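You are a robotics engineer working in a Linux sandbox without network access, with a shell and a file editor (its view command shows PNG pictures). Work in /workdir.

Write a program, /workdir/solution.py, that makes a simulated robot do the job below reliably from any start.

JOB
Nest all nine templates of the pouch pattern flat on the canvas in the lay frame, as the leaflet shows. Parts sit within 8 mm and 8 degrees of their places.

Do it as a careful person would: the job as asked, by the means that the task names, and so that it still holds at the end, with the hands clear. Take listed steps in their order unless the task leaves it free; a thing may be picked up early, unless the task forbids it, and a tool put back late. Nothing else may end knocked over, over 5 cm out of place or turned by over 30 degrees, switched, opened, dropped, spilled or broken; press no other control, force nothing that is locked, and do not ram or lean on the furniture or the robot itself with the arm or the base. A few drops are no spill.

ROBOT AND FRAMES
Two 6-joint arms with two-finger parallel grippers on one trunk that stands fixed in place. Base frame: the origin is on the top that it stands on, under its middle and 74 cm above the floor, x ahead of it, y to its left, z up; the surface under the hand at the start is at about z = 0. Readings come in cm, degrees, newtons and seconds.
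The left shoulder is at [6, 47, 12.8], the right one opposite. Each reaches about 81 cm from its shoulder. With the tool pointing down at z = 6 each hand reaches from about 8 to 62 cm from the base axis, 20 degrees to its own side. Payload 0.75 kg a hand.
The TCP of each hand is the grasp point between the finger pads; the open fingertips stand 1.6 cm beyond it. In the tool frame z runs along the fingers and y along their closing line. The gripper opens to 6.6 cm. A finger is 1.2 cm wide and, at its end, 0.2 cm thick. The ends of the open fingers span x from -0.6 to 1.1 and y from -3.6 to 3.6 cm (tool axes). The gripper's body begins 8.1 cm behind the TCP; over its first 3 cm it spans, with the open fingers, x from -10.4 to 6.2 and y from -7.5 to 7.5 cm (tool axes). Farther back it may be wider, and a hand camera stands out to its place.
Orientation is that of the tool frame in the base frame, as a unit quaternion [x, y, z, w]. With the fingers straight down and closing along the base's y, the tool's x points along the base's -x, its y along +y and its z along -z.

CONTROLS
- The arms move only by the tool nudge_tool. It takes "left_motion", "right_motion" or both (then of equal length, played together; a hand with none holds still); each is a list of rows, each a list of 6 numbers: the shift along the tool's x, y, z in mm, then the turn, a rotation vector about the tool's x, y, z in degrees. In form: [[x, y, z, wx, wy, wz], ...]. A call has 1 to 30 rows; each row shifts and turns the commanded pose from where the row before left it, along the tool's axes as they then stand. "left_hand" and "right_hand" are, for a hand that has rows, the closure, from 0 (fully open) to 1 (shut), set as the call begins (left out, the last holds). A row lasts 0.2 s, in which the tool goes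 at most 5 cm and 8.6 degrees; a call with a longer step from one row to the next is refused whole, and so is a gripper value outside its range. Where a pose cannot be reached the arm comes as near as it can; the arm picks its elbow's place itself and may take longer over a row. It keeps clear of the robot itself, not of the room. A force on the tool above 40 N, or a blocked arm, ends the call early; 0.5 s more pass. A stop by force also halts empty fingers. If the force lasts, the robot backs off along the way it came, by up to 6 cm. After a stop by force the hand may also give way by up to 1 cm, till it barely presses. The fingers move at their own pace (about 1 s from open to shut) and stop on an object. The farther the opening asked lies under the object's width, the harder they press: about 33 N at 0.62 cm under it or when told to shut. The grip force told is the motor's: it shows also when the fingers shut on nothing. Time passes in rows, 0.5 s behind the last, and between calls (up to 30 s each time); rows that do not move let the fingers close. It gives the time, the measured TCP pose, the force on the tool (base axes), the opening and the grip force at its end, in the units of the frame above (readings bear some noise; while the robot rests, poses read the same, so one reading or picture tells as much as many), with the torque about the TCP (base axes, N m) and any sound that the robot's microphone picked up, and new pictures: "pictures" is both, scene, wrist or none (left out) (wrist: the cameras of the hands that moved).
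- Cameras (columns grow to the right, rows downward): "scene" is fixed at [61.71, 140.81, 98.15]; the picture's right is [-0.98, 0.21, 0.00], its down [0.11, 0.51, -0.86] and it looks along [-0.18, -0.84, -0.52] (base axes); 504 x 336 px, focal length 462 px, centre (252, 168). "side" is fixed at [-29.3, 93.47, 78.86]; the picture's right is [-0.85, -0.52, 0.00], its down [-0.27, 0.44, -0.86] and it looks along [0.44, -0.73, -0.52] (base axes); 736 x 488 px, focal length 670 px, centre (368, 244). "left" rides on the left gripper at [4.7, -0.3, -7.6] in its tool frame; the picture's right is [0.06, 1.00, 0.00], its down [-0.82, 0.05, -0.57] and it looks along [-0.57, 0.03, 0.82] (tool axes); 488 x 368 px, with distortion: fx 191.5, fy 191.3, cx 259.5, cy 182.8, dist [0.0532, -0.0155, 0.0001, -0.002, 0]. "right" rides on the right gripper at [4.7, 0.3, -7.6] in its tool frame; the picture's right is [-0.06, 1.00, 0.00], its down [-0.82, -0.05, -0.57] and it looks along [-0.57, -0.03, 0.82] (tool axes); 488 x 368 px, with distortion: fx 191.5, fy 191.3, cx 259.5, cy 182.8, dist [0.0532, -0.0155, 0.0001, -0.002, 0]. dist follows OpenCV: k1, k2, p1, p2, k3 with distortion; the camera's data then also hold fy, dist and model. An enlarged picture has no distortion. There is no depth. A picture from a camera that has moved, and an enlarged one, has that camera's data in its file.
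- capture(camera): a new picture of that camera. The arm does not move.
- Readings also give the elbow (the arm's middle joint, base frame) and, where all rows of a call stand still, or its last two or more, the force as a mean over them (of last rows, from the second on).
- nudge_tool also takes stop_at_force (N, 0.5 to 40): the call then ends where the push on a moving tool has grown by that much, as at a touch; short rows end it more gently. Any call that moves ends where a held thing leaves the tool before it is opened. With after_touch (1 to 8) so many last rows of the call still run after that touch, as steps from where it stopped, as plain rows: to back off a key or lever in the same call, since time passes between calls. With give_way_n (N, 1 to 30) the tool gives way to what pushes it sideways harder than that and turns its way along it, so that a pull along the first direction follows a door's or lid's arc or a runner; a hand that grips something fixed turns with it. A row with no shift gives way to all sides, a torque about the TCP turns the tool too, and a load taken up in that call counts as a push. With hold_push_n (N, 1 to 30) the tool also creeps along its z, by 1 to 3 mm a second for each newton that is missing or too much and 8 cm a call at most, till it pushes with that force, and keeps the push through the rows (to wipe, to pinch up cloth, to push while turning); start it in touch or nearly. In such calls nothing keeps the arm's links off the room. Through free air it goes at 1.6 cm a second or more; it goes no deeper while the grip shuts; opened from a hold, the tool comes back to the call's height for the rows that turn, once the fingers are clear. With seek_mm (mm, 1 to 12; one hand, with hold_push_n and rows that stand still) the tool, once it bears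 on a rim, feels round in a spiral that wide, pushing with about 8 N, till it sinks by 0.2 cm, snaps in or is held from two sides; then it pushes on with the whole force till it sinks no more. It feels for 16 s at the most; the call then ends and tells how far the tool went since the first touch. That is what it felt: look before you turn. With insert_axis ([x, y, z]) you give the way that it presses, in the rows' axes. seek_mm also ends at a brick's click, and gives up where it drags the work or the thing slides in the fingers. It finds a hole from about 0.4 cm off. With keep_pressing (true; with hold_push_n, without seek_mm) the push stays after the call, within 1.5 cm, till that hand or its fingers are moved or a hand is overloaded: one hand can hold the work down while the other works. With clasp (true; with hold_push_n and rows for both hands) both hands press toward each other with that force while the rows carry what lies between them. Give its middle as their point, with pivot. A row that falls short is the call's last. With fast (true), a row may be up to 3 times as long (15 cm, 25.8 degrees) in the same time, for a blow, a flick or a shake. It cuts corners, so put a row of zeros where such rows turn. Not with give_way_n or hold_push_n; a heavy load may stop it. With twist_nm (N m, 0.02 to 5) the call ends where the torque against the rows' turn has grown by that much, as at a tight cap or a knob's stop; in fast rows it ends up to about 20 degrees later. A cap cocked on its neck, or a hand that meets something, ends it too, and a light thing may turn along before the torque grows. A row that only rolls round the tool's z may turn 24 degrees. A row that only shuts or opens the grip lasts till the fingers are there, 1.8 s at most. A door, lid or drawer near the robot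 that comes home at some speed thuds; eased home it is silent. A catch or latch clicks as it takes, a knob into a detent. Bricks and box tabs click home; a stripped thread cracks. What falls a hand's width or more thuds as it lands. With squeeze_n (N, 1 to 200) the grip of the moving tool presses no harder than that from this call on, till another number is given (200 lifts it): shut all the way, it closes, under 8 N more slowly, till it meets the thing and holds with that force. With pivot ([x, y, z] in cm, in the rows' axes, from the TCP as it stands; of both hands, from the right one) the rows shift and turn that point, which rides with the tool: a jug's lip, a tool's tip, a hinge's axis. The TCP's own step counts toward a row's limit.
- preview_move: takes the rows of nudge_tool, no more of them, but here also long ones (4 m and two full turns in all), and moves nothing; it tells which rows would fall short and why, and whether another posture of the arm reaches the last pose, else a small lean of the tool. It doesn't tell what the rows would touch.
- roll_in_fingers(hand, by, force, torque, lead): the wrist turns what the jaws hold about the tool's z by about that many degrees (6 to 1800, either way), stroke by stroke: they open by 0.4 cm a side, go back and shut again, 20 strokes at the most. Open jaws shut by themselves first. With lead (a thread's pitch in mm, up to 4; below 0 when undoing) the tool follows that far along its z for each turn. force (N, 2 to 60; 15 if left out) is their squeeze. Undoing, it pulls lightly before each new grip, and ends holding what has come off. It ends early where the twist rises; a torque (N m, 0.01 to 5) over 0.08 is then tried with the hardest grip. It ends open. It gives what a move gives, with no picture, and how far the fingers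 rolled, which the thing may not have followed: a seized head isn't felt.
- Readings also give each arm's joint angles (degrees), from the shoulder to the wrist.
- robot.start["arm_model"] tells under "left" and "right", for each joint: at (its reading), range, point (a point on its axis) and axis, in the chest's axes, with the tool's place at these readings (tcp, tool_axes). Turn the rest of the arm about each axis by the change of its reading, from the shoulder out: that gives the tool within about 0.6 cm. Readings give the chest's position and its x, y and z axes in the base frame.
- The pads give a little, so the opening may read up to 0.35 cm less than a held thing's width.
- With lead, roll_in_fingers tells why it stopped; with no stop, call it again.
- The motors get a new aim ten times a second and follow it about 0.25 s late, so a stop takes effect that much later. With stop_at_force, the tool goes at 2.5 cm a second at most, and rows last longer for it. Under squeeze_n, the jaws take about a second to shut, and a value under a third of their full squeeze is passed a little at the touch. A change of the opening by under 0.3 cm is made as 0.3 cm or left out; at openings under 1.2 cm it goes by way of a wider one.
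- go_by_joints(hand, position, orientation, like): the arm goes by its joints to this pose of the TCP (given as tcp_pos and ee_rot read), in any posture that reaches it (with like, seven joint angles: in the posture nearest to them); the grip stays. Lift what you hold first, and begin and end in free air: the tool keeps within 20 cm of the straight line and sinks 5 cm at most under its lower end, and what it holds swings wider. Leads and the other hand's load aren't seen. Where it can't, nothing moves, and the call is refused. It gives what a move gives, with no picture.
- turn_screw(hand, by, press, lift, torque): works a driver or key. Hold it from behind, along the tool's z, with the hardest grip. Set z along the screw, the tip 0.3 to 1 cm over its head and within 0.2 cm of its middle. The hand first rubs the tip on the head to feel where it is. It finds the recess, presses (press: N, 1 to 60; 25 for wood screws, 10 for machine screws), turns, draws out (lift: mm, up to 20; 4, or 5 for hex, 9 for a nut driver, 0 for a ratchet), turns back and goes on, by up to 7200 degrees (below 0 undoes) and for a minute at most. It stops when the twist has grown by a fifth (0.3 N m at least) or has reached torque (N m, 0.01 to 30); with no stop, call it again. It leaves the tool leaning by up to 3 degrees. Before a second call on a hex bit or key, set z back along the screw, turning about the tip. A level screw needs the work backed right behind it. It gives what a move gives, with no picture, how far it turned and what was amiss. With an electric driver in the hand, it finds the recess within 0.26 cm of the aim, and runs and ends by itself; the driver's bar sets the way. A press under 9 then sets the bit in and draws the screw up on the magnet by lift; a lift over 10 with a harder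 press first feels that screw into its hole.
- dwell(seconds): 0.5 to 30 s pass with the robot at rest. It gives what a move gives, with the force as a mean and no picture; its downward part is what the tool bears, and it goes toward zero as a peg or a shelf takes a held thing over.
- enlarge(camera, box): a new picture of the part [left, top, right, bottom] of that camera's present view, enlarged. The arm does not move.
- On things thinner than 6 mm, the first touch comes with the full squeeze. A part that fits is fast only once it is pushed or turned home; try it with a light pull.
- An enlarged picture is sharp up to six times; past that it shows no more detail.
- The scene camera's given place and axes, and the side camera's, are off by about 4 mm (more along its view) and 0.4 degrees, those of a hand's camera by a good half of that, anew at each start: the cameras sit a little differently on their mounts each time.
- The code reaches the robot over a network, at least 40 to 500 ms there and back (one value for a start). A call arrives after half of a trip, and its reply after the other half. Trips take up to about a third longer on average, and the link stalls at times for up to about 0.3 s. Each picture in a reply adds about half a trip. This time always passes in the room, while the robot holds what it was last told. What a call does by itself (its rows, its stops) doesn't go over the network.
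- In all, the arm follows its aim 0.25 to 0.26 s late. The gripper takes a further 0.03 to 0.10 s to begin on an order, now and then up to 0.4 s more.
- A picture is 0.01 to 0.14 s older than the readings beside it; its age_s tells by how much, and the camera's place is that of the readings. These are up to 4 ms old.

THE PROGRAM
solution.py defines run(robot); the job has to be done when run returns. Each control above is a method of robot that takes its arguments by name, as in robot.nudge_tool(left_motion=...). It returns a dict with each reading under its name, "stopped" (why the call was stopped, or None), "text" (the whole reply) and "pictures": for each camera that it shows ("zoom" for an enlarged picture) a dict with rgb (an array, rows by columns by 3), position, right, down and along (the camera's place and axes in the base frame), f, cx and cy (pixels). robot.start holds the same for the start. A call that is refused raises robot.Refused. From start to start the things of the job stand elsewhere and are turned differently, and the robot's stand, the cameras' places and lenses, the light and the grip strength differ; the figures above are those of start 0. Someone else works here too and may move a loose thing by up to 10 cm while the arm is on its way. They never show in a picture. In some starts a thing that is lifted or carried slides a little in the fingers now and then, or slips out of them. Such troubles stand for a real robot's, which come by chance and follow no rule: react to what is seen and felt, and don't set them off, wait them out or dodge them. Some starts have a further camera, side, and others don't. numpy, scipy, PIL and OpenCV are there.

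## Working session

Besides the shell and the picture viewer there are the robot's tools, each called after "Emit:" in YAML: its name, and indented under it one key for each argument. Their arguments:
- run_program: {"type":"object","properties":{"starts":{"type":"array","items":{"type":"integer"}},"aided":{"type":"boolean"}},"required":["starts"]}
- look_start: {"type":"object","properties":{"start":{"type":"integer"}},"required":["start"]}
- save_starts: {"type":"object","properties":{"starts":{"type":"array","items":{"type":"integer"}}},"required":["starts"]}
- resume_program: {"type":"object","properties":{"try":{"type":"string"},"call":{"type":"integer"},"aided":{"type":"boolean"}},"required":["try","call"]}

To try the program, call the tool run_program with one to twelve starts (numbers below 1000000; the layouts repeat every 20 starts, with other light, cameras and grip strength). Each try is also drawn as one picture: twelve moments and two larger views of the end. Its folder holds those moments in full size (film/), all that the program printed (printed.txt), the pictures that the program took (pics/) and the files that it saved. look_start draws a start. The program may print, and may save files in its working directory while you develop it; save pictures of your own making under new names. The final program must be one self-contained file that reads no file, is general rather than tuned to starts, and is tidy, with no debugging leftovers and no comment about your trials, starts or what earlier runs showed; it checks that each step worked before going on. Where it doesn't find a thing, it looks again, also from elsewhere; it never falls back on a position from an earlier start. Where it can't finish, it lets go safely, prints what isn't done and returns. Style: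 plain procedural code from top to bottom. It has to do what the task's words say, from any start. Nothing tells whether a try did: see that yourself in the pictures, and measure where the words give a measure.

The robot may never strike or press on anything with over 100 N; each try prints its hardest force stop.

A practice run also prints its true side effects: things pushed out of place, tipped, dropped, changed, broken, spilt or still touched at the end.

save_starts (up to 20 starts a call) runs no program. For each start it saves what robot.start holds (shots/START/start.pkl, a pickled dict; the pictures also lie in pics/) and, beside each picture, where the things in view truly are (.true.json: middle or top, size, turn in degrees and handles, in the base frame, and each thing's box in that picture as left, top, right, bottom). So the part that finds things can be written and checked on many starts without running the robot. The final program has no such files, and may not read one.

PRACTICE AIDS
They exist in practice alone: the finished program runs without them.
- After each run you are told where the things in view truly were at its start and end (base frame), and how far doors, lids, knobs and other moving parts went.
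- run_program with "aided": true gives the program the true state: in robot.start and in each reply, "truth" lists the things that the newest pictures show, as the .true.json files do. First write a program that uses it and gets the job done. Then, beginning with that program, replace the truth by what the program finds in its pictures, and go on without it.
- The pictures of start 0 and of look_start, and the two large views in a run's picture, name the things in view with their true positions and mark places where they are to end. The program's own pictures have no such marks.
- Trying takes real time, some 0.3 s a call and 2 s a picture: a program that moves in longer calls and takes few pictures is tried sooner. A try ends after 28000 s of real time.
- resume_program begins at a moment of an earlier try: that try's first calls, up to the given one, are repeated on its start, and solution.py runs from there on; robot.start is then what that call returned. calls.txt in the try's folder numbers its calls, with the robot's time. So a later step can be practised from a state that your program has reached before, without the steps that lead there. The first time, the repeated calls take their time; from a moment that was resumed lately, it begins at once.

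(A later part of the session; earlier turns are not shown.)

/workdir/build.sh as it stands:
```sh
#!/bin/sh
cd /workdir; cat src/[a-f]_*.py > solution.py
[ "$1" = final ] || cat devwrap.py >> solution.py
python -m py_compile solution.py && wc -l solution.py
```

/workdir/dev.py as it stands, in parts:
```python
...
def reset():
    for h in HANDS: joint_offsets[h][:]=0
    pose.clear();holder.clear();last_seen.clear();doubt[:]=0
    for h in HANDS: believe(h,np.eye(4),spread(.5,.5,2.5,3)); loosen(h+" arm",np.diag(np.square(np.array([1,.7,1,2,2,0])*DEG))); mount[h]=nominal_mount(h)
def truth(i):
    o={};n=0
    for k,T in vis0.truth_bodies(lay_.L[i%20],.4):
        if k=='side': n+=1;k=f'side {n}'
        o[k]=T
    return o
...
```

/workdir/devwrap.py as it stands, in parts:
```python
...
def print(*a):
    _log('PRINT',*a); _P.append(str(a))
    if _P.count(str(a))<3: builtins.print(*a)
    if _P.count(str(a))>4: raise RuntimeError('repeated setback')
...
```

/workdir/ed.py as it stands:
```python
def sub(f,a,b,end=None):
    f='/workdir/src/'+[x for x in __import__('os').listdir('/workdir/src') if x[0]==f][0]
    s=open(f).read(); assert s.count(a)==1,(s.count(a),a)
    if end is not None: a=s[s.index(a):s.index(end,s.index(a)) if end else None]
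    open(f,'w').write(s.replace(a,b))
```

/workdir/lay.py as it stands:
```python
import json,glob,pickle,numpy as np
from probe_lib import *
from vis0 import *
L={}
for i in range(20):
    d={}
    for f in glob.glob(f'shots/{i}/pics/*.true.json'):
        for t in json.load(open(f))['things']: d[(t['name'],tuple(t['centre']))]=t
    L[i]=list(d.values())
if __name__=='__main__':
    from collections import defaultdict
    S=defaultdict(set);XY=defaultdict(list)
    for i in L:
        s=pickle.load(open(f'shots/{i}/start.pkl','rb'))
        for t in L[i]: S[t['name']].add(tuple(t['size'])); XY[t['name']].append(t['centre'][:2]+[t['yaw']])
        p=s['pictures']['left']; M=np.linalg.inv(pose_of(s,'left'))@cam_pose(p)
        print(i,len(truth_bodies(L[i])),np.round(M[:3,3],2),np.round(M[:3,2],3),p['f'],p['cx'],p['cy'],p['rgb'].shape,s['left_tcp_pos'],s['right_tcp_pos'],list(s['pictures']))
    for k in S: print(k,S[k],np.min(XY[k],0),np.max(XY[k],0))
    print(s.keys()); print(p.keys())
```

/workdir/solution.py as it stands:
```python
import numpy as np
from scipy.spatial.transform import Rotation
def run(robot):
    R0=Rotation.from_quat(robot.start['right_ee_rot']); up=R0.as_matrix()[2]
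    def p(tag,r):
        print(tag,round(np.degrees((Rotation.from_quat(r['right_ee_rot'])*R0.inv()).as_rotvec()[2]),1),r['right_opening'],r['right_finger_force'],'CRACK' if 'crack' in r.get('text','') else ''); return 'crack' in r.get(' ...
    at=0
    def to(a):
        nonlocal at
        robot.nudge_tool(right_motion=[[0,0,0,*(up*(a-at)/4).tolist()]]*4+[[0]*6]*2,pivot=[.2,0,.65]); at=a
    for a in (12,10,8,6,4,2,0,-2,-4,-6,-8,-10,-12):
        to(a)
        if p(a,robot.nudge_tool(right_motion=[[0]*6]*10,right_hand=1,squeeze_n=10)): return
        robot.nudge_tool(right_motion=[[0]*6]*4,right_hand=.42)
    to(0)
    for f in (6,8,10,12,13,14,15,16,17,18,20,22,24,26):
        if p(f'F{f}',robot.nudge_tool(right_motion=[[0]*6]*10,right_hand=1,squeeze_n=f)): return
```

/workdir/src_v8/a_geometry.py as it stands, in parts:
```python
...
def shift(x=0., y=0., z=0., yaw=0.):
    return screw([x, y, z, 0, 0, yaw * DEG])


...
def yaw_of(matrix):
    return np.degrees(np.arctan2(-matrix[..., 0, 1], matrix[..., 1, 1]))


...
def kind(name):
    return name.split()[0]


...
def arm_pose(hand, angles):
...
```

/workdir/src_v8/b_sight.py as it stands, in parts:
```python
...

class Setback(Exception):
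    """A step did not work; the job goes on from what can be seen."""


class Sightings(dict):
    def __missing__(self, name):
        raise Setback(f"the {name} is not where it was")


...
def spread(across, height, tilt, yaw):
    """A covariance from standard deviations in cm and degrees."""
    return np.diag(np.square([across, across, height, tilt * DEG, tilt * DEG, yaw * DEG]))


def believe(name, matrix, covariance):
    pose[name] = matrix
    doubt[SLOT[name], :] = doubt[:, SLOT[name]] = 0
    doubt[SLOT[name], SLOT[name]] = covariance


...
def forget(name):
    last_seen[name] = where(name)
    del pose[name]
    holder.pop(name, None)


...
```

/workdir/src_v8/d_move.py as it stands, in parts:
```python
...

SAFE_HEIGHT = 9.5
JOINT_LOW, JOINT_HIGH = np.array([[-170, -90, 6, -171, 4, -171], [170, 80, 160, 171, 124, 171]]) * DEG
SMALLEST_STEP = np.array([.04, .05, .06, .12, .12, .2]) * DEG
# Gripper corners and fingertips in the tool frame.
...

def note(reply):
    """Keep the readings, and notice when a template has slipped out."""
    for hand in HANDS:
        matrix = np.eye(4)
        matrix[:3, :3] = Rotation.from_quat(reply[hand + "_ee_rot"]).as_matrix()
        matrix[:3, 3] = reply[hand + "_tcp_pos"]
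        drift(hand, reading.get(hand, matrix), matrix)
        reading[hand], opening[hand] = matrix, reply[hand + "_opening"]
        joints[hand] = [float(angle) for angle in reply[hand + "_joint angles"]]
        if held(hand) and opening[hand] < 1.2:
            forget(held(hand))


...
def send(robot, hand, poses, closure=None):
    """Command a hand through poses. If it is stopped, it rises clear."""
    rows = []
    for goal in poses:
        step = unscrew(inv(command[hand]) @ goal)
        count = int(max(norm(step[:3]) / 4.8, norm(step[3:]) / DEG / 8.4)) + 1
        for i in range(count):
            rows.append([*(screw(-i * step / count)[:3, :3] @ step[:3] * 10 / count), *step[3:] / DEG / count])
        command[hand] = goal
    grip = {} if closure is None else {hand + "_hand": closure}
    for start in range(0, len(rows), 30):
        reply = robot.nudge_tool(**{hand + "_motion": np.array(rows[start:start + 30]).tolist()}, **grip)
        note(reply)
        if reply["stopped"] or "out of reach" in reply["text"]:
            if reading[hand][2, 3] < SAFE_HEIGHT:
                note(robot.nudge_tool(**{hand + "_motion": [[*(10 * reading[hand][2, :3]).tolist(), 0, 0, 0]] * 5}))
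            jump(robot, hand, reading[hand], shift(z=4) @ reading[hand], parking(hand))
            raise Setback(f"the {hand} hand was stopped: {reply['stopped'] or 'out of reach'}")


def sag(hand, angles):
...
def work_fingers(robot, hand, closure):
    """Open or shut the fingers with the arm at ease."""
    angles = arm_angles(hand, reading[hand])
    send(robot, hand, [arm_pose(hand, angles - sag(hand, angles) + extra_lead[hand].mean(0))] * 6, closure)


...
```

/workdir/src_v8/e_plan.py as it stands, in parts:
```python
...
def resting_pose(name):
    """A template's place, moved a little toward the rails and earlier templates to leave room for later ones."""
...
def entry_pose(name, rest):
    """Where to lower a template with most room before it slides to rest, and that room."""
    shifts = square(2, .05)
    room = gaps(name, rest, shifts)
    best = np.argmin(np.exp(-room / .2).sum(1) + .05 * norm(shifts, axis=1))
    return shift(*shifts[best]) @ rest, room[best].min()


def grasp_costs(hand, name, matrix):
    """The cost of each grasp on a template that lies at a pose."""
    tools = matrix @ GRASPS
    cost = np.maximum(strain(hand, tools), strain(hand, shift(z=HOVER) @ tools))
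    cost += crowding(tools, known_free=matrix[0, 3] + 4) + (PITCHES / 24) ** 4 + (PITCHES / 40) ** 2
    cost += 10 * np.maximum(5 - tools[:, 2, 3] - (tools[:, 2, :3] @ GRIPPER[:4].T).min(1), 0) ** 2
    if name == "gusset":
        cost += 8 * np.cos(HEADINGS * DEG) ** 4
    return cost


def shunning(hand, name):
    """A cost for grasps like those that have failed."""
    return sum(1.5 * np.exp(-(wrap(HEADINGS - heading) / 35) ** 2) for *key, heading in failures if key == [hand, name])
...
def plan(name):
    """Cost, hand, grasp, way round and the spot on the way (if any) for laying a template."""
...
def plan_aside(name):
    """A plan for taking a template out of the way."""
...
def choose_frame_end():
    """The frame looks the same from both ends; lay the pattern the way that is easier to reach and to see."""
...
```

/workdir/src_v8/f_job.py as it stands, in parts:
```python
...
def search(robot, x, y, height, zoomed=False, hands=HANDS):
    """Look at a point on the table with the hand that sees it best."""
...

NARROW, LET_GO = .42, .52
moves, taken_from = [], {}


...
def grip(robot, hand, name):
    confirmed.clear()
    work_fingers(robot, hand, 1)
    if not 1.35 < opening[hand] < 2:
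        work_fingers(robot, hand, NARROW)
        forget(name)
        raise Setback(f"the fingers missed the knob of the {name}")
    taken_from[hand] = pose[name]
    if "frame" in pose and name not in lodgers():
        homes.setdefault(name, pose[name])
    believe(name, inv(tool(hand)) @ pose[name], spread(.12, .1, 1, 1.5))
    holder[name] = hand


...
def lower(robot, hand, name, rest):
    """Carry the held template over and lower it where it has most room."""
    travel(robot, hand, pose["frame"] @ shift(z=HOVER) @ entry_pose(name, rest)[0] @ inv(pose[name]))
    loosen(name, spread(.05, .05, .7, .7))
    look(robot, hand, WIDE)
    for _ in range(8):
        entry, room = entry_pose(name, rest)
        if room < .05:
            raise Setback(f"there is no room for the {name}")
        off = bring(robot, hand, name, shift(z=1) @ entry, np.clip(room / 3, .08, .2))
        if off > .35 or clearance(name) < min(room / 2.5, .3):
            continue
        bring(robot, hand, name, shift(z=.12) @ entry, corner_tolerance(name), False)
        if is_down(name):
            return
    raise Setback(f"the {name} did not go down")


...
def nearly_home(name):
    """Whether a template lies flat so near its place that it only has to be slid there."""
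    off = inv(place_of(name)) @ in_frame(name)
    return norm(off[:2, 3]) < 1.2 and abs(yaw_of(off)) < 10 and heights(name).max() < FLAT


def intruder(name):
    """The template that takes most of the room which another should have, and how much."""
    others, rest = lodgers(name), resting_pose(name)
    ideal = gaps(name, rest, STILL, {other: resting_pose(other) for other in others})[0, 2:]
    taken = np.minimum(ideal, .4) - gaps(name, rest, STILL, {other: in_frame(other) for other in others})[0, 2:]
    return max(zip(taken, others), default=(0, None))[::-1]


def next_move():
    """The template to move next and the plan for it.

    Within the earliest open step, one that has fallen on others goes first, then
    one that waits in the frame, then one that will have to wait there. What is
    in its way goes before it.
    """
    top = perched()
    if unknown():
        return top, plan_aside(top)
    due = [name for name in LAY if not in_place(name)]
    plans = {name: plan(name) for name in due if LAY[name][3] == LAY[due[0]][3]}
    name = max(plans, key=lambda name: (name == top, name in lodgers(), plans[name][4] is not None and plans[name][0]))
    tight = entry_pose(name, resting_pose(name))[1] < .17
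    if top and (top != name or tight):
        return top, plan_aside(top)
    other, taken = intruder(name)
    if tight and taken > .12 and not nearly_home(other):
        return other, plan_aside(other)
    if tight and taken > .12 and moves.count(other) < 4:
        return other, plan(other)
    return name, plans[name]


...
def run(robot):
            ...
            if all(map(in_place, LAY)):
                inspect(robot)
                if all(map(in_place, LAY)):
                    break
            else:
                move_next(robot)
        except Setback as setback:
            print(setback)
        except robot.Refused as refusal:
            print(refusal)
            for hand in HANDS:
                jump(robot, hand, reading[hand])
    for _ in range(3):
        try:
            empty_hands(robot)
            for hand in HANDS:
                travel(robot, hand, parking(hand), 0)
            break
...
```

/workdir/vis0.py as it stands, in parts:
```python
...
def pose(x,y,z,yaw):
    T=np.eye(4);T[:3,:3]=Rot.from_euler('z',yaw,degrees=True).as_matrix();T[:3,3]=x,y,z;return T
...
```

```bash
cd /workdir
cat ed.py; python3 - <<'E'
exec(open('ed.py').read())
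sub('e','''    if name == "gusset":
        cost += 8 * np.cos(HEADINGS * DEG) ** 4
    return cost
''','''    if name == "gusset":
        cost += 8 * np.cos(HEADINGS * DEG) ** 4
    # A template can crack when it is squeezed its narrow way.
    closing = np.abs([np.sin(HEADINGS * DEG), np.cos(HEADINGS * DEG)])
    span = np.ptp(OUTLINE[kind(name)][:, :2], axis=0) @ closing
    return cost + np.interp(span, (5.6, 6, 6.39), (15, 1, 0))
''')
E
cat > t64.py <<'E'
exec(open('dev.py').read())
import vis0
def one(i):
    reset(); rests.clear(); T=truth(i)
    for k,M in T.items():
        if k in LAY or k=='frame': believe(k,M.copy(),spread(.1,.1,.1,.1))
    if 'frame' not in pose: return str(T.keys())
    pose['frame']=shift(*pose['frame'][:2,3],RAIL_TOP,yaw_of(pose['frame']))
    choose_frame_end(); out=[f'{i:2d} yaw {yaw_of(pose["frame"]):4.0f}']
    for n in LAY:
        c,h,g,t,s=plan(n)
        if kind(n) in('tab','side'): out.append(f'{n} {c:.1f} {h[0]} {yaw_of(g):4.0f} p{np.degrees(np.arcsin(-g[2,0])):3.0f}'+('*' if s is not None else ' '))
        pose[n]=pose['frame']@resting_pose(n)
    return ' | '.join(out)
import multiprocessing as mp
with mp.Pool(2) as p: print('\n'.join(p.map(one,range(20))))
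E
SRC=src_v8 python3 t64.py > tmp/a.txt; python3 t64.py > tmp/b.txt; paste -d'\n' tmp/a.txt tmp/b.txt | uniq -c | grep -v '^ *2'
```

```text
def sub(f,a,b,end=None):
    f='/workdir/src/'+[x for x in __import__('os').listdir('/workdir/src') if x[0]==f][0]
    s=open(f).read(); assert s.count(a)==1,(s.count(a),a)
    if end is not None: a=s[s.index(a):s.index(end,s.index(a)) if end else None]
    open(f,'w').write(s.replace(a,b))
      1  0 yaw  172 | tab 0.3 r -100 p  0  | side 1 1.0 r -130 p 16  | side 2 0.1 r   40 p  0 
      1  0 yaw  172 | tab 0.3 r -110 p  0  | side 1 1.0 r -130 p 16  | side 2 0.1 r   40 p  0 
      1  1 yaw -169 | tab 0.3 r -100 p  0  | side 1 2.9 r -130 p 24  | side 2 0.1 r  100 p  0 
      1  1 yaw -169 | tab 0.3 r -110 p  0  | side 1 2.9 r -130 p 24  | side 2 0.2 r  170 p  0 
      1  2 yaw  -91 | tab 0.9 r  -80 p-15  | side 1 2.8 r -120 p  8* | side 2 0.1 r   40 p  0 
      1  2 yaw  -91 | tab 1.6 r  -70 p-15  | side 1 2.8 r -160 p  8* | side 2 0.1 r   40 p  0 
      1  3 yaw  165 | tab 0.6 r -130 p  0  | side 1 3.1 r -120 p 16  | side 2 0.9 r   80 p 16 
      1  3 yaw  165 | tab 0.6 r -130 p  0  | side 1 3.1 r -120 p 16  | side 2 1.0 r   70 p 16 
      1  6 yaw  -89 | tab 0.9 r  -80 p -8  | side 1 2.6 r   10 p  0* | side 2 0.1 r   40 p  0 
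      1  6 yaw  -89 | tab 1.4 r -110 p -8  | side 1 2.6 r   10 p  0* | side 2 0.1 r   40 p  0 
      1  7 yaw  -94 | tab 0.3 r  -90 p -8  | side 1 2.6 r -120 p  0* | side 2 0.1 r   40 p  0 
      1  7 yaw  -94 | tab 0.4 r -110 p -8  | side 1 2.7 r  170 p  0* | side 2 0.1 r   40 p  0 
      1  9 yaw  -91 | tab 0.4 r  -90 p  0  | side 1 2.7 r  -20 p  0* | side 2 0.1 r   40 p  0 
      1  9 yaw  -91 | tab 0.6 r -110 p -8  | side 1 2.7 r  -20 p  0* | side 2 0.1 r   40 p  0 
      1 10 yaw  -95 | tab 0.6 r  -90 p -8  | side 1 3.2 r -150 p  0* | side 2 0.1 r   40 p  0 
      1 10 yaw  -95 | tab 0.8 r -110 p-15  | side 1 3.2 r -150 p  0* | side 2 0.1 r   40 p  0 
      1 11 yaw  166 | tab 0.1 r -160 p  0  | side 1 0.8 r -110 p  8  | side 2 0.3 r   20 p  0 
      1 11 yaw  166 | tab 0.5 r  -70 p -8  | side 1 0.8 r -110 p  8  | side 2 0.3 r   20 p  0 
      1 12 yaw  -69 | tab 0.7 r -100 p-15  | side 1 2.6 r  140 p  0* | side 2 0.1 r   40 p  0 
      1 12 yaw  -69 | tab 0.8 r -110 p-15  | side 1 2.6 r  140 p  0* | side 2 0.1 r   40 p  0 
      1 16 yaw  150 | tab 1.6 r -120 p  8  | side 1 0.6 r -130 p  8  | side 2 1.2 r  100 p 16 
      1 16 yaw  150 | tab 1.6 r -120 p  8  | side 1 0.6 r -130 p  8  | side 2 1.3 r  110 p 16 
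      1 17 yaw  -87 | tab 1.1 r  -90 p-15  | side 1 2.7 r   50 p  0* | side 2 0.1 r   40 p  0 
      1 17 yaw  -87 | tab 2.1 r -110 p-15  | side 1 2.7 r   50 p  0* | side 2 0.1 r   40 p  0 
      1 18 yaw -147 | tab 0.2 r -150 p  0  | side 1 2.6 r  -30 p  0* | side 2 0.1 r   40 p  0 
      1 18 yaw -147 | tab 0.4 r -140 p  0  | side 1 2.6 r  -30 p  0* | side 2 0.1 r   40 p  0 
      1 19 yaw -170 | tab 0.3 r -170 p -8  | side 1 2.7 r   20 p  8* | side 2 0.1 r   20 p  0 
      1 19 yaw -170 | tab 1.0 r -120 p  8  | side 1 2.8 r   20 p  8* | side 2 0.1 r   20 p  0 
```

```bash
cd /workdir; python3 - <<'E'
exec(open('ed.py').read())
sub('e','''    return cost + np.interp(span, (5.6, 6, 6.39), (15, 1, 0))
''','''    return cost + 30 * np.maximum(6.1 - span, 0)
''')
sub('d','''SAFE_HEIGHT = 9.5
''','''SAFE_HEIGHT = 9.5
SQUEEZE = 15
''')
sub('d','''    grip = {} if closure is None else {hand + "_hand": closure}
''','''    grip = {} if closure is None else {hand + "_hand": closure, "squeeze_n": SQUEEZE}
''')
sub('d','''        note(reply)
        if reply["stopped"] or''','''        note(reply)
        if "heard: crack" in reply["text"]:
            work_fingers(robot, hand, NARROW)
            raise Damage(f"something cracked in the {hand} hand")
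        if reply["stopped"] or''')
sub('d','''SQUEEZE = 15
''','''SQUEEZE, NARROW, LET_GO = 15, .42, .52
''')
sub('f','''NARROW, LET_GO = .42, .52
''','')
sub('d','''extra_lead[hand].mean(0))] * 6, closure)''','''extra_lead[hand].mean(0))] * 8, closure)''')
sub('b' if 'class Setback' in open('src/b_sight.py').read() else 'a','''class Sightings(dict):''','''class Damage(Exception):
    """Something has broken, so the job cannot be finished."""


class Sightings(dict):''')
sub('f','''    tight = entry_pose(name, resting_pose(name))[1] < .17
''','''    room = entry_pose(name, resting_pose(name))[1]
    if top and (top != name or room < TIGHT):
        return top, plan_aside(top)
    other, taken = intruder(name)
    if room < TIGHT and taken > .12:
        if nearly_home(other) and moves.count(other) < 4:
            return other, plan(other)
        if room < LEAST_ROOM or not nearly_home(other):
            return other, plan_aside(other)
''','    return name, plans[name]')
sub('f','''        if room < .05:
''','''        if room < LEAST_ROOM:
''')
sub('f','''moves, taken_from = [], {}
''','''LEAST_ROOM, TIGHT = .05, .17
moves, taken_from = [], {}
''')
sub('f','''        except robot.Refused as refusal:
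''','''        except Damage as damage:
            print(damage)
            break
        except robot.Refused as refusal:
''')
E
diff -r src_v8 src; python3 t64.py > tmp/b.txt; paste -d'\n' tmp/a.txt tmp/b.txt | uniq -c | grep -v '^ *2'; ./build.sh
```

```text
diff -r src_v8/b_sight.py src/b_sight.py
8a9,12
> class Damage(Exception):
>     """Something has broken, so the job cannot be finished."""
> 
> 
diff -r src_v8/d_move.py src/d_move.py
5a6
> SQUEEZE, NARROW, LET_GO = 15, .42, .52
50c51
<     grip = {} if closure is None else {hand + "_hand": closure}
---
>     grip = {} if closure is None else {hand + "_hand": closure, "squeeze_n": SQUEEZE}
53a55,57
>         if "heard: crack" in reply["text"]:
>             work_fingers(robot, hand, NARROW)
>             raise Damage(f"something cracked in the {hand} hand")
96c100
<     send(robot, hand, [arm_pose(hand, angles - sag(hand, angles) + extra_lead[hand].mean(0))] * 6, closure)
---
>     send(robot, hand, [arm_pose(hand, angles - sag(hand, angles) + extra_lead[hand].mean(0))] * 8, closure)
diff -r src_v8/e_plan.py src/e_plan.py
94c94,97
<     return cost
---
>     # A template can crack when it is squeezed its narrow way.
>     closing = np.abs([np.sin(HEADINGS * DEG), np.cos(HEADINGS * DEG)])
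>     span = np.ptp(OUTLINE[kind(name)][:, :2], axis=0) @ closing
>     return cost + 30 * np.maximum(6.1 - span, 0)
diff -r src_v8/f_job.py src/f_job.py
131c131
< NARROW, LET_GO = .42, .52
---
> LEAST_ROOM, TIGHT = .05, .17
206c206
<         if room < .05:
---
>         if room < LEAST_ROOM:
294,295c294,295
<     tight = entry_pose(name, resting_pose(name))[1] < .17
<     if top and (top != name or tight):
---
>     room = entry_pose(name, resting_pose(name))[1]
>     if top and (top != name or room < TIGHT):
298,301c298,302
<     if tight and taken > .12 and not nearly_home(other):
<         return other, plan_aside(other)
<     if tight and taken > .12 and moves.count(other) < 4:
<         return other, plan(other)
---
>     if room < TIGHT and taken > .12:
>         if nearly_home(other) and moves.count(other) < 4:
>             return other, plan(other)
>         if room < LEAST_ROOM or not nearly_home(other):
>             return other, plan_aside(other)
383a385,387
>         except Damage as damage:
>             print(damage)
>             break
      1  0 yaw  172 | tab 0.3 r -100 p  0  | side 1 1.0 r -130 p 16  | side 2 0.1 r   40 p  0 
      1  0 yaw  172 | tab 0.3 r -110 p  0  | side 1 1.0 r -130 p 16  | side 2 0.1 r   40 p  0 
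      1  1 yaw -169 | tab 0.3 r -100 p  0  | side 1 2.9 r -130 p 24  | side 2 0.1 r  100 p  0 
      1  1 yaw -169 | tab 0.3 r -110 p  0  | side 1 2.9 r -130 p 24  | side 2 0.1 r  100 p  0 
      1  2 yaw  -91 | tab 0.9 r  -80 p-15  | side 1 2.8 r -120 p  8* | side 2 0.1 r   40 p  0 
      1  2 yaw  -91 | tab 1.3 r  -80 p-15  | side 1 2.8 r -120 p  8* | side 2 0.1 r   40 p  0 
      1  6 yaw  -89 | tab 0.9 r  -80 p -8  | side 1 2.6 r   10 p  0* | side 2 0.1 r   40 p  0 
      1  6 yaw  -89 | tab 1.4 r  -80 p -8  | side 1 2.6 r   10 p  0* | side 2 0.1 r   40 p  0 
      1  7 yaw  -94 | tab 0.3 r  -90 p -8  | side 1 2.6 r -120 p  0* | side 2 0.1 r   40 p  0 
      1  7 yaw  -94 | tab 0.4 r -110 p -8  | side 1 2.6 r -120 p  0* | side 2 0.1 r   40 p  0 
      1  9 yaw  -91 | tab 0.4 r  -90 p  0  | side 1 2.7 r  -20 p  0* | side 2 0.1 r   40 p  0 
      1  9 yaw  -91 | tab 0.6 r -110 p -8  | side 1 2.7 r  -20 p  0* | side 2 0.1 r   40 p  0 
      1 10 yaw  -95 | tab 0.6 r  -90 p -8  | side 1 3.2 r -150 p  0* | side 2 0.1 r   40 p  0 
      1 10 yaw  -95 | tab 0.8 r -110 p-15  | side 1 3.2 r -150 p  0* | side 2 0.1 r   40 p  0 
      1 11 yaw  166 | tab 0.1 r -160 p  0  | side 1 0.8 r -110 p  8  | side 2 0.3 r   20 p  0 
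      1 11 yaw  166 | tab 0.5 r  -70 p -8  | side 1 0.8 r -110 p  8  | side 2 0.3 r   20 p  0 
      1 12 yaw  -69 | tab 0.7 r -100 p-15  | side 1 2.6 r  140 p  0* | side 2 0.1 r   40 p  0 
      1 12 yaw  -69 | tab 0.8 r -110 p-15  | side 1 2.6 r  140 p  0* | side 2 0.1 r   40 p  0 
      1 17 yaw  -87 | tab 1.1 r  -90 p-15  | side 1 2.7 r   50 p  0* | side 2 0.1 r   40 p  0 
      1 17 yaw  -87 | tab 1.6 r  -80 p-15  | side 1 2.7 r   50 p  0* | side 2 0.1 r   40 p  0 
      1 18 yaw -147 | tab 0.2 r -150 p  0  | side 1 2.6 r  -30 p  0* | side 2 0.1 r   40 p  0 
      1 18 yaw -147 | tab 0.2 r -140 p  0  | side 1 2.6 r  -30 p  0* | side 2 0.1 r   40 p  0 
      1 19 yaw -170 | tab 0.3 r -170 p -8  | side 1 2.7 r   20 p  8* | side 2 0.1 r   20 p  0 
      1 19 yaw -170 | tab 1.0 r -120 p  8  | side 1 2.7 r   20 p  8* | side 2 0.1 r   20 p  0 
1567 solution.py
```

```bash
cd /workdir; python3 - <<'E'
exec(open('ed.py').read())
sub('d','''        if "heard: crack" in reply["text"]:
            work_fingers(robot, hand, NARROW)
            raise Damage(f"something cracked in the {hand} hand")
''','')
sub('d','''{reply['stopped'] or 'out of reach'}")
''','''{reply['stopped'] or 'out of reach'}")
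    return reply
''')
sub('d','''    """Command a hand through poses. If it is stopped, it rises clear."""''','''    """Command a hand through poses and give the last reply. If it is stopped, it rises clear."""''')
sub('d','''    send(robot, hand, [arm_pose(hand, angles - sag''','''    return send(robot, hand, [arm_pose(hand, angles - sag''')
sub('d','''SQUEEZE, NARROW, LET_GO = 15, .42, .52
''','''SQUEEZE = 15
''')
sub('f','''LEAST_ROOM, TIGHT = .05, .17
''','''NARROW, LET_GO = .42, .52
LEAST_ROOM, TIGHT = .05, .17
''')
sub('f','''    work_fingers(robot, hand, 1)
    if not 1.35 < opening[hand] < 2:
        work_fingers(robot, hand, NARROW)
        forget(name)
        raise Setback(f"the fingers missed the knob of the {name}")
''','''    cracked = "heard: crack" in work_fingers(robot, hand, 1)["text"]
    if cracked or not 1.35 < opening[hand] < 2:
        work_fingers(robot, hand, NARROW)
        forget(name)
        raise Damage(f"the {name} has cracked") if cracked else Setback(f"the fingers missed the knob of the {name}")
''')
sub('e','''    closing = np.abs([np.sin(HEADINGS * DEG), np.cos(HEADINGS * DEG)])
    span = np.ptp(OUTLINE[kind(name)][:, :2], axis=0) @ closing
''','''    span = abs(GRASPS[:, :3, 1]) @ np.ptp(OUTLINE[kind(name)], axis=0)
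''')
E
python3 t64.py | diff - tmp/b.txt && echo same plans; ./build.sh; awk 'length>120' src/*.py
```

```text
same plans
1565 solution.py
```

Emit:
run_program:
  starts: [3043,4002,4006,4011,4017,4019,4009,3022]
  aided: true

```text
start 3043: the program ran to its end; ended at 614 s after 315 calls; force stops 0; side effects: none; picture: runs/027_start3043/film.png
truly, at the start (base frame, cm): lay frame middle [28.2, 9.5, 1.0], turned 165.0 degrees; gusset template middle [33.8, 50.0, 2.1], turned -6.0 degrees; tab template middle [28.3, -36.7, 2.1], turned 4.0 degrees; side template middle [41.9, -36.6, 2.1], turned -86.0 degrees; face panel template middle [42.3, 38.1, 2.1], turned 84.0 degrees; body panel template middle [48.8, -25.5, 2.1], turned -86.0 degrees; side template middle [27.3, -25.8, 2.1], turned 4.0 degrees; flap template middle [31.4, 39.2, 2.1], turned 84.0 degrees; sole panel template middle [37.7, -26.0, 2.1], turned -86.0 degrees; pocket template middle [21.3, 37.2, 2.1], turned -55.0 degrees; pouch fittings board middle [39.4, -29.6, 0.6], turned -86.0 degrees; pouch leaflet middle [61.4, 10.7, 13.3], turned -89.0 degrees; pouch parts board middle [33.0, 42.6, 0.6], turned -96.0 degrees
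truly, at the end (base frame, cm): lay frame middle [28.2, 9.5, 1.0], turned 165.0 degrees; gusset template middle [29.0, 0.7, 2.6], turned 165.0 degrees; tab template middle [14.5, 4.7, 2.6], turned 164.0 degrees; side template middle [15.5, 11.2, 2.6], turned -15.0 degrees; face panel template middle [33.5, 6.4, 2.6], turned 165.0 degrees; body panel template middle [22.8, 9.2, 2.6], turned 165.0 degrees; side template middle [40.0, 4.6, 2.6], turned 165.0 degrees; flap template middle [39.1, 13.4, 2.6], turned 165.0 degrees; sole panel template middle [27.9, 16.5, 2.6], turned -15.0 degrees; pocket template middle [18.7, 19.0, 2.6], turned 165.0 degrees; pouch parts board middle [33.0, 42.6, 0.6], turned -96.0 degrees; pouch fittings board middle [39.4, -29.6, 0.6], turned -86.0 degrees
All nine templates lie in their places.

start 4002: the program ran to its end; ended at 689 s after 336 calls; force stops 0; side effects: none; picture: runs/027_start4002/film.png
truly, at the start (base frame, cm): lay frame middle [38.0, 7.7, 1.0], turned -91.0 degrees; gusset template middle [39.3, 49.9, 2.1], turned 1.0 degrees; tab template middle [23.7, -32.4, 2.1], turned -145.0 degrees; side template middle [35.3, -32.1, 2.1], turned -85.0 degrees; face panel template middle [49.1, 39.1, 2.1], turned 91.0 degrees; body panel template middle [42.1, -21.0, 2.1], turned -85.0 degrees; side template middle [21.4, -21.4, 2.1], turned 1.0 degrees; flap template middle [38.2, 38.9, 2.1], turned 91.0 degrees; sole panel template middle [31.0, -21.5, 2.1], turned -85.0 degrees; pocket template middle [27.9, 41.8, 2.1], turned 174.0 degrees; pouch fittings board middle [32.7, -25.2, 0.6], turned -85.0 degrees; pouch leaflet middle [61.3, 4.3, 13.3], turned -90.0 degrees; pouch parts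 board middle [39.4, 42.4, 0.6], turned -89.0 degrees
truly, at the end (base frame, cm): lay frame middle [38.0, 7.7, 1.0], turned -91.0 degrees; gusset template middle [46.3, 10.6, 2.6], turned -91.0 degrees; tab template middle [46.0, -4.5, 2.6], turned -91.0 degrees; side template middle [39.8, 20.4, 2.6], turned -91.0 degrees; face panel template middle [39.7, 13.5, 2.6], turned -91.0 degrees; body panel template middle [39.5, 2.5, 2.6], turned -91.0 degrees; side template middle [39.5, -5.0, 2.6], turned 89.0 degrees; flap template middle [31.4, 17.3, 2.6], turned -91.0 degrees; sole panel template middle [31.3, 5.7, 2.6], turned 89.0 degrees; pocket template middle [31.0, -3.8, 2.6], turned -91.0 degrees; pouch parts board middle [39.4, 42.4, 0.6], turned -89.0 degrees; pouch fittings board middle [32.7, -25.2, 0.6], turned -85.0 degrees
All nine templates lie in their places.

start 4006: the program ran to its end; ended at 730 s after 380 calls; force stops 0; side effects: none; picture: runs/027_start4006/film.png
truly, at the start (base frame, cm): lay frame middle [35.2, 7.3, 1.0], turned -89.0 degrees; gusset template middle [33.5, 47.0, 2.1], turned -2.0 degrees; tab template middle [17.1, -29.9, 2.1], turned 33.0 degrees; side template middle [27.6, -32.8, 2.1], turned -103.0 degrees; face panel template middle [42.9, 35.7, 2.1], turned 88.0 degrees; body panel template middle [37.5, -24.3, 2.1], turned -103.0 degrees; side template middle [16.9, -18.2, 2.1], turned -13.0 degrees; flap template middle [32.0, 36.0, 2.1], turned 88.0 degrees; sole panel template middle [26.8, -21.5, 2.1], turned -103.0 degrees; pocket template middle [23.1, 34.8, 2.1], turned 12.0 degrees; pouch fittings board middle [27.3, -25.5, 0.6], turned -103.0 degrees; pouch leaflet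 middle [61.5, 3.2, 13.3], turned -91.0 degrees; pouch parts board middle [33.3, 39.5, 0.6], turned -92.0 degrees
truly, at the end (base frame, cm): lay frame middle [35.2, 7.3, 1.0], turned -89.0 degrees; gusset template middle [43.4, 10.4, 2.6], turned 91.0 degrees; tab template middle [43.7, -4.6, 2.6], turned -89.0 degrees; side template middle [36.6, 20.0, 2.6], turned -89.0 degrees; face panel template middle [36.6, 13.2, 2.6], turned -89.0 degrees; body panel template middle [36.9, 2.1, 2.6], turned -89.0 degrees; side template middle [37.0, -5.3, 2.6], turned 91.0 degrees; flap template middle [28.3, 16.7, 2.6], turned -89.0 degrees; sole panel template middle [28.6, 5.0, 2.6], turned -89.0 degrees; pocket template middle [28.8, -4.5, 2.6], turned -89.0 degrees; pouch parts board middle [33.3, 39.5, 0.6], turned -92.0 degrees; pouch fittings board middle [27.3, -25.5, 0.6], turned -103.0 degrees
All nine templates lie in their places.

start 4011: the program ran to its end; ended at 664 s after 305 calls; force stops 0; side effects: none; picture: runs/027_start4011/film.png
truly, at the start (base frame, cm): lay frame middle [28.0, 3.9, 1.0], turned -14.0 degrees; gusset template middle [34.2, 48.5, 2.1], turned 2.0 degrees; tab template middle [39.7, -35.5, 2.1], turned -57.0 degrees; side template middle [29.3, -34.0, 2.1], turned -97.0 degrees; face panel template middle [44.2, 37.8, 2.1], turned 92.0 degrees; body panel template middle [38.3, -24.5, 2.1], turned -97.0 degrees; side template middle [17.0, -28.0, 2.1], turned 177.0 degrees; flap template middle [33.3, 37.5, 2.1], turned 92.0 degrees; sole panel template middle [27.3, -22.7, 2.1], turned -97.0 degrees; pocket template middle [23.5, 37.2, 2.1], turned 2.0 degrees; pouch leaflet middle [58.5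, 3.5, 13.3], turned -91.0 degrees; pouch fittings board middle [28.2, -26.7, 0.6], turned -97.0 degrees; pouch parts board middle [34.4, 41.0, 0.6], turned -88.0 degrees
truly, at the end (base frame, cm): lay frame middle [28.0, 3.9, 1.0], turned -14.0 degrees; gusset template middle [28.8, -4.8, 2.6], turned 166.0 degrees; tab template middle [14.3, -1.2, 2.6], turned 166.0 degrees; side template middle [39.8, -0.7, 2.6], turned 167.0 degrees; face panel template middle [33.2, 0.9, 2.6], turned 166.0 degrees; body panel template middle [22.6, 3.5, 2.6], turned 166.0 degrees; side template middle [15.3, 5.3, 2.6], turned -14.0 degrees; flap template middle [38.8, 8.2, 2.6], turned 166.0 degrees; sole panel template middle [27.5, 10.9, 2.6], turned -14.0 degrees; pocket template middle [18.3, 13.0, 2.6], turned 166.0 degrees; pouch parts board middle [34.4, 41.0, 0.6], turned -88.0 degrees; pouch fittings board middle [28.2, -26.7, 0.6], turned -97.0 degrees
All nine templates lie in their places.

start 4017: the program ran to its end; ended at 689 s after 321 calls; force stops 0; side effects: none; picture: runs/027_start4017/film.png
truly, at the start (base frame, cm): lay frame middle [37.7, 7.2, 1.0], turned -87.0 degrees; gusset template middle [37.7, 50.7, 2.1], turned -8.0 degrees; tab template middle [17.0, -33.8, 2.1], turned 170.0 degrees; side template middle [31.5, -35.4, 2.1], turned -100.0 degrees; face panel template middle [42.1, 39.3, 2.1], turned 78.0 degrees; body panel template middle [40.9, -26.3, 2.1], turned -100.0 degrees; side template middle [19.9, -21.4, 2.1], turned -10.0 degrees; flap template middle [31.4, 41.6, 2.1], turned 78.0 degrees; sole panel template middle [30.0, -24.1, 2.1], turned -100.0 degrees; pocket template middle [21.1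, 46.0, 2.1], turned -85.0 degrees; pouch fittings board middle [30.7, -28.1, 0.6], turned -100.0 degrees; pouch leaflet middle [61.8, 6.3, 13.3], turned -90.0 degrees; pouch parts board middle [33.3, 44.7, 0.6], turned -102.0 degrees
truly, at the end (base frame, cm): lay frame middle [37.7, 7.2, 1.0], turned -87.0 degrees; gusset template middle [45.8, 10.8, 2.6], turned 93.0 degrees; tab template middle [46.6, -4.4, 2.6], turned -87.0 degrees; side template middle [38.5, 20.0, 2.6], turned -87.0 degrees; face panel template middle [39.0, 13.2, 2.6], turned -87.0 degrees; body panel template middle [39.6, 2.1, 2.6], turned -87.0 degrees; side template middle [40.0, -5.3, 2.6], turned 93.0 degrees; flap template middle [30.5, 16.3, 2.6], turned -87.0 degrees; sole panel template middle [31.2, 4.7, 2.6], turned 93.0 degrees; pocket template middle [31.8, -4.7, 2.6], turned -87.0 degrees; pouch parts board middle [33.3, 44.7, 0.6], turned -102.0 degrees; pouch fittings board middle [30.7, -28.1, 0.6], turned -100.0 degrees
All nine templates lie in their places.

start 4019: the program ran to its end; ended at 655 s after 328 calls; force stops 0; side effects: none; picture: runs/027_start4019/film.png
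truly, at the start (base frame, cm): lay frame middle [26.2, 8.5, 1.0], turned 10.0 degrees; gusset template middle [34.5, 48.3, 2.1], turned -4.0 degrees; tab template middle [19.7, -33.4, 2.1], turned -106.0 degrees; side template middle [29.7, -36.4, 2.1], turned -99.0 degrees; face panel template middle [43.5, 36.7, 2.1], turned 86.0 degrees; body panel template middle [39.0, -27.2, 2.1], turned -99.0 degrees; side template middle [18.0, -22.4, 2.1], turned -9.0 degrees; flap template middle [32.6, 37.4, 2.1], turned 86.0 degrees; sole panel template middle [28.1, -25.0, 2.1], turned -99.0 degrees; pocket template middle [22.8, 38.0, 2.1], turned -4.0 degrees; pouch fittings board middle [28.9, -29.0, 0.6], turned -99.0 degrees; pouch leaflet middle [60.8, 4.7, 13.3], turned -92.0 degrees; pouch parts board middle [34.0, 40.8, 0.6], turned -94.0 degrees
truly, at the end (base frame, cm): lay frame middle [26.2, 8.5, 1.0], turned 10.0 degrees; gusset template middle [30.8, 0.9, 2.6], turned 10.0 degrees; tab template middle [15.7, -1.7, 2.6], turned -170.0 degrees; side template middle [38.8, 9.2, 2.6], turned -170.0 degrees; face panel template middle [32.2, 8.0, 2.6], turned -170.0 degrees; body panel template middle [21.4, 6.0, 2.6], turned -170.0 degrees; side template middle [14.2, 4.8, 2.6], turned 10.0 degrees; flap template middle [34.4, 16.7, 2.6], turned -170.0 degrees; sole panel template middle [23.0, 14.7, 2.6], turned 10.0 degrees; pocket template middle [13.6, 13.0, 2.6], turned -170.0 degrees; pouch parts board middle [34.0, 40.8, 0.6], turned -94.0 degrees; pouch fittings board middle [28.9, -29.0, 0.6], turned -99.0 degrees
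All nine templates lie in their places.

start 4009: the program ran to its end; ended at 679 s after 326 calls; force stops 0; side effects: none; picture: runs/027_start4009/film.png
truly, at the start (base frame, cm): lay frame middle [38.3, 1.2, 1.0], turned 89.0 degrees; gusset template middle [34.5, 39.2, 2.1], turned 3.0 degrees; tab template middle [26.3, -34.4, 2.1], turned -13.0 degrees; side template middle [37.7, -37.7, 2.1], turned -99.0 degrees; face panel template middle [44.8, 28.8, 2.1], turned 93.0 degrees; body panel template middle [47.0, -28.5, 2.1], turned -99.0 degrees; side template middle [25.9, -23.9, 2.1], turned -9.0 degrees; flap template middle [33.9, 28.1, 2.1], turned 93.0 degrees; sole panel template middle [36.1, -26.4, 2.1], turned -99.0 degrees; pocket template middle [24.2, 27.6, 2.1], turned 3.0 degrees; pouch fittings board middle [36.8, -30.4, 0.6], turned -99.0 degrees; pouch parts board middle [34.9, 31.7, 0.6], turned -87.0 degrees; pouch leaflet middle [64.3, 15.4, 13.3], turned -90.0 degrees
truly, at the end (base frame, cm): lay frame middle [38.3, 1.2, 1.0], turned 89.0 degrees; gusset template middle [46.5, 4.1, 2.6], turned -91.0 degrees; tab template middle [46.4, -11.1, 2.6], turned -91.0 degrees; side template middle [40.1, 13.8, 2.6], turned -90.0 degrees; face panel template middle [39.9, 7.1, 2.6], turned -90.0 degrees; body panel template middle [39.8, -4.0, 2.6], turned -91.0 degrees; side template middle [39.7, -11.5, 2.6], turned 89.0 degrees; flap template middle [31.6, 10.7, 2.6], turned -91.0 degrees; sole panel template middle [31.5, -1.0, 2.6], turned 89.0 degrees; pocket template middle [31.5, -10.4, 2.6], turned -91.0 degrees; pouch parts board middle [34.9, 31.7, 0.6], turned -87.0 degrees; pouch fittings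 board middle [36.8, -30.4, 0.6], turned -99.0 degrees; pouch leaflet middle [64.3, 15.4, 13.3], turned -90.0 degrees
All nine templates lie in their places.

start 3022: the program ran to its end; ended at 827 s after 368 calls; force stops 0; side effects: none; picture: runs/027_start3022/film.png
truly, at the start (base frame, cm): lay frame middle [38.0, 7.7, 1.0], turned -91.0 degrees; gusset template middle [39.3, 49.9, 2.1], turned 1.0 degrees; tab template middle [23.7, -32.4, 2.1], turned -145.0 degrees; side template middle [35.3, -32.1, 2.1], turned -85.0 degrees; face panel template middle [49.1, 39.1, 2.1], turned 91.0 degrees; body panel template middle [42.1, -21.0, 2.1], turned -85.0 degrees; side template middle [21.4, -21.4, 2.1], turned 1.0 degrees; flap template middle [38.2, 38.9, 2.1], turned 91.0 degrees; sole panel template middle [31.0, -21.5, 2.1], turned -85.0 degrees; pocket template middle [27.9, 41.8, 2.1], turned 174.0 degrees; pouch fittings board middle [32.7, -25.2, 0.6], turned -85.0 degrees; pouch leaflet middle [61.3, 4.3, 13.3], turned -90.0 degrees; pouch parts board middle [39.4, 42.4, 0.6], turned -89.0 degrees
truly, at the end (base frame, cm): lay frame middle [38.0, 7.7, 1.0], turned -91.0 degrees; gusset template middle [46.3, 10.6, 2.6], turned -91.0 degrees; tab template middle [46.0, -4.4, 2.6], turned -91.0 degrees; side template middle [39.9, 20.3, 2.6], turned -91.0 degrees; face panel template middle [39.7, 13.5, 2.6], turned -91.0 degrees; body panel template middle [39.3, 2.5, 2.6], turned -91.0 degrees; side template middle [39.3, -4.9, 2.6], turned 89.0 degrees; flap template middle [31.5, 17.4, 2.6], turned -91.0 degrees; sole panel template middle [31.3, 5.7, 2.6], turned 89.0 degrees; pocket template middle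 [31.2, -3.7, 2.6], turned -91.0 degrees; pouch parts board middle [39.4, 42.4, 0.6], turned -89.0 degrees; pouch fittings board middle [32.7, -25.2, 0.6], turned -85.0 degrees
the body is not where it was
All nine templates lie in their places.
```

```bash
cd /workdir; cat chk.py | head -30; for r in runs/027_*; do echo $r held: $(grep held $r/trace.txt | awk '{print $NF}' | tr '\n' ' ') '|' $(grep -c FORGET $r/trace.txt) forget $(grep -c STOP $r/trace.txt) stop; grep -E 'FORGET|PRINT.*(not|moved|missed)' $r/trace.txt; done; python3 - <<'E'
import glob,re,numpy as np
for pat in ('019','027'):
    H=[];Lo=[];Ld=[]
    for f in glob.glob(f'runs/{pat}_*/trace.txt'):
        last=None
        for l in open(f):
            m=re.search(r'bring z0.06 off ([\d.]+) \[(.*?)\] gap (\S+) h (\S+) (\S+)',l)
            if m: last=[float(m.group(1)),float(m.group(4)),float(m.group(5))]
            m=re.search(r'LAID .*\[(.*)\]',l)
            if m and last: Ld.append([float(x.replace('-.','-0.') if x not in('.','-.') else 0) for x in m.group(1).split()]); H.append(last)
    H=np.array(H);Ld=np.array(Ld); print(pat,len(H),'off mean/max',H[:,0].mean().round(2),H[:,0].max(),'tilt span mean/max',(H[:,2]-H[:,1]).mean().round(3),(H[:,2]-H[:,1]).max().round(2),'laid rms',np.sqrt((Ld**2).mean(0)).round(2),'max',abs(Ld).max(0))
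E
```

```text
# stdin lines: start: frame x y yaw; gusset; tab; side; face; body; side; flap; sole; pocket (x y yaw each)
import sys,numpy as np
P=[(-2.9,8.1,0),(12.1-.03,8.1,0),None,(-5.6,1.4,0),(5.2,1.4,0),None,(-9.5,-6.7,0),(2,-6.7,0),(11.5,-6.7,0)]
S=[(-12.53,1.4,0),(12.53,1.4,180)]; N='gusset tab side face body side flap sole pocket'.split()
for line in sys.stdin:
    if ':' not in line: continue
    k,r=line.split(':'); v=np.array(r.replace(';',' ').split(),float).reshape(10,3); best=None
    for fl in (0,180):
        a=np.radians(v[0,2]+fl); R=np.array([[np.cos(a),np.sin(a)],[-np.sin(a),np.cos(a)]]); E=[]
        for n,p,t in zip(N,P,v[1:]):
            xy=R@(t[:2]-v[0,:2]); p=p or S[int(xy[0]>0)]; m=180 if n in('gusset','sole') else 360
            E.append((np.hypot(*(xy-p[:2])),abs((t[2]-v[0,2]-fl-p[2]+m/2)%m-m/2)))
        E=np.array(E)
        if best is None or E[:,0].max()<best[:,0].max(): best=E
    print(k,'worst %.1f mm (%s), %.0f deg'%(best[:,0].max()*10,N[best[:,0].argmax()],best[:,1].max()))
runs/027_start3022 held: 1.68 1.68 1.68 1.68 1.66 1.68 1.68 1.68 1.68 1.68 | 1 forget 0 stop
198 453s FORGET body
198 453s PRINT the body is not where it was
runs/027_start3043 held: 1.68 1.68 1.68 1.68 1.68 1.68 1.68 1.68 1.68 | 0 forget 0 stop
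runs/027_start4002 held: 1.67 1.7 1.65 1.67 1.67 1.67 1.67 1.67 1.67 1.67 | 0 forget 0 stop
runs/027_start4006 held: 1.68 1.66 1.68 1.68 1.68 1.68 1.68 1.66 1.66 1.68 | 0 forget 0 stop
runs/027_start4009 held: 1.66 1.66 1.66 1.66 1.66 1.66 1.7 1.66 1.66 1.66 | 0 forget 0 stop
runs/027_start4011 held: 1.68 1.68 1.68 1.68 1.65 1.68 1.68 1.68 1.68 | 0 forget 0 stop
runs/027_start4017 held: 1.68 1.68 1.68 1.68 1.68 1.68 1.68 1.68 1.68 1.68 | 0 forget 0 stop
runs/027_start4019 held: 1.66 1.69 1.69 1.69 1.66 1.66 1.66 1.69 1.66 1.69 | 0 forget 0 stop
019 117 off mean/max 0.09 0.18 tilt span mean/max 0.043 0.16 laid rms [0.06 0.06 0.02 0.04 0.03 0.2 ] max [0.14 0.17 0.04 0.14 0.11 0.59]
027 78 off mean/max 0.09 0.17 tilt span mean/max 0.046 0.16 laid rms [0.06 0.06 0.02 0.04 0.04 0.23] max [0.27 0.15 0.04 0.1  0.21 0.64]
```

```bash
cd /workdir; ./build.sh; cat >> solution.py <<'E'
SQUEEZE=200
_gc=grasp_costs
def grasp_costs(hand,name,matrix):
    c=_gc(hand,name,matrix)
    if name=='side 1': c=c-30*np.maximum(6.1-abs(GRASPS[:,:3,1])@np.ptp(OUTLINE['side'],axis=0),0)+.3*(HEADINGS%180!=90)*5
    return c
E
```

```text
1565 solution.py
```

Emit:
run_program:
  starts: [3043]
  aided: true

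```text
start 3043: the program ran to its end; ended at 209 s after 91 calls; force stops 0; side effects: pouch side b broken; picture: runs/028_start3043/film.png
truly, at the start (base frame, cm): lay frame middle [28.2, 9.5, 1.0], turned 165.0 degrees; gusset template middle [33.8, 50.0, 2.1], turned -6.0 degrees; tab template middle [28.3, -36.7, 2.1], turned 4.0 degrees; side template middle [41.9, -36.6, 2.1], turned -86.0 degrees; face panel template middle [42.3, 38.1, 2.1], turned 84.0 degrees; body panel template middle [48.8, -25.5, 2.1], turned -86.0 degrees; side template middle [27.3, -25.8, 2.1], turned 4.0 degrees; flap template middle [31.4, 39.2, 2.1], turned 84.0 degrees; sole panel template middle [37.7, -26.0, 2.1], turned -86.0 degrees; pocket template middle [21.3, 37.2, 2.1], turned -55.0 degrees; pouch fittings board middle [39.4, -29.6, 0.6], turned -86.0 degrees; pouch leaflet middle [61.4, 10.7, 13.3], turned -89.0 degrees; pouch parts board middle [33.0, 42.6, 0.6], turned -96.0 degrees
truly, at the end (base frame, cm): lay frame middle [28.2, 9.5, 1.0], turned 165.0 degrees; gusset template middle [29.0, 0.8, 2.6], turned 165.0 degrees; tab template middle [14.4, 4.6, 2.6], turned 165.0 degrees; side template middle [41.9, -36.6, 2.1], turned -86.0 degrees; face panel template middle [42.3, 38.1, 2.1], turned 84.0 degrees; body panel template middle [48.8, -25.5, 2.1], turned -86.0 degrees; side template middle [27.3, -25.9, 2.1], turned 4.0 degrees; flap template middle [31.4, 39.2, 2.1], turned 84.0 degrees; sole panel template middle [37.7, -26.0, 2.1], turned -86.0 degrees; pocket template middle [21.3, 37.2, 2.1], turned -55.0 degrees; pouch parts board middle [33.0, 42.5, 0.6], turned -96.0 degrees; pouch fittings board middle [39.4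, -29.7, 0.6], turned -86.0 degrees
the side 1 has cracked
Not done: side 1, face, side 2, body, pocket, sole, flap
```

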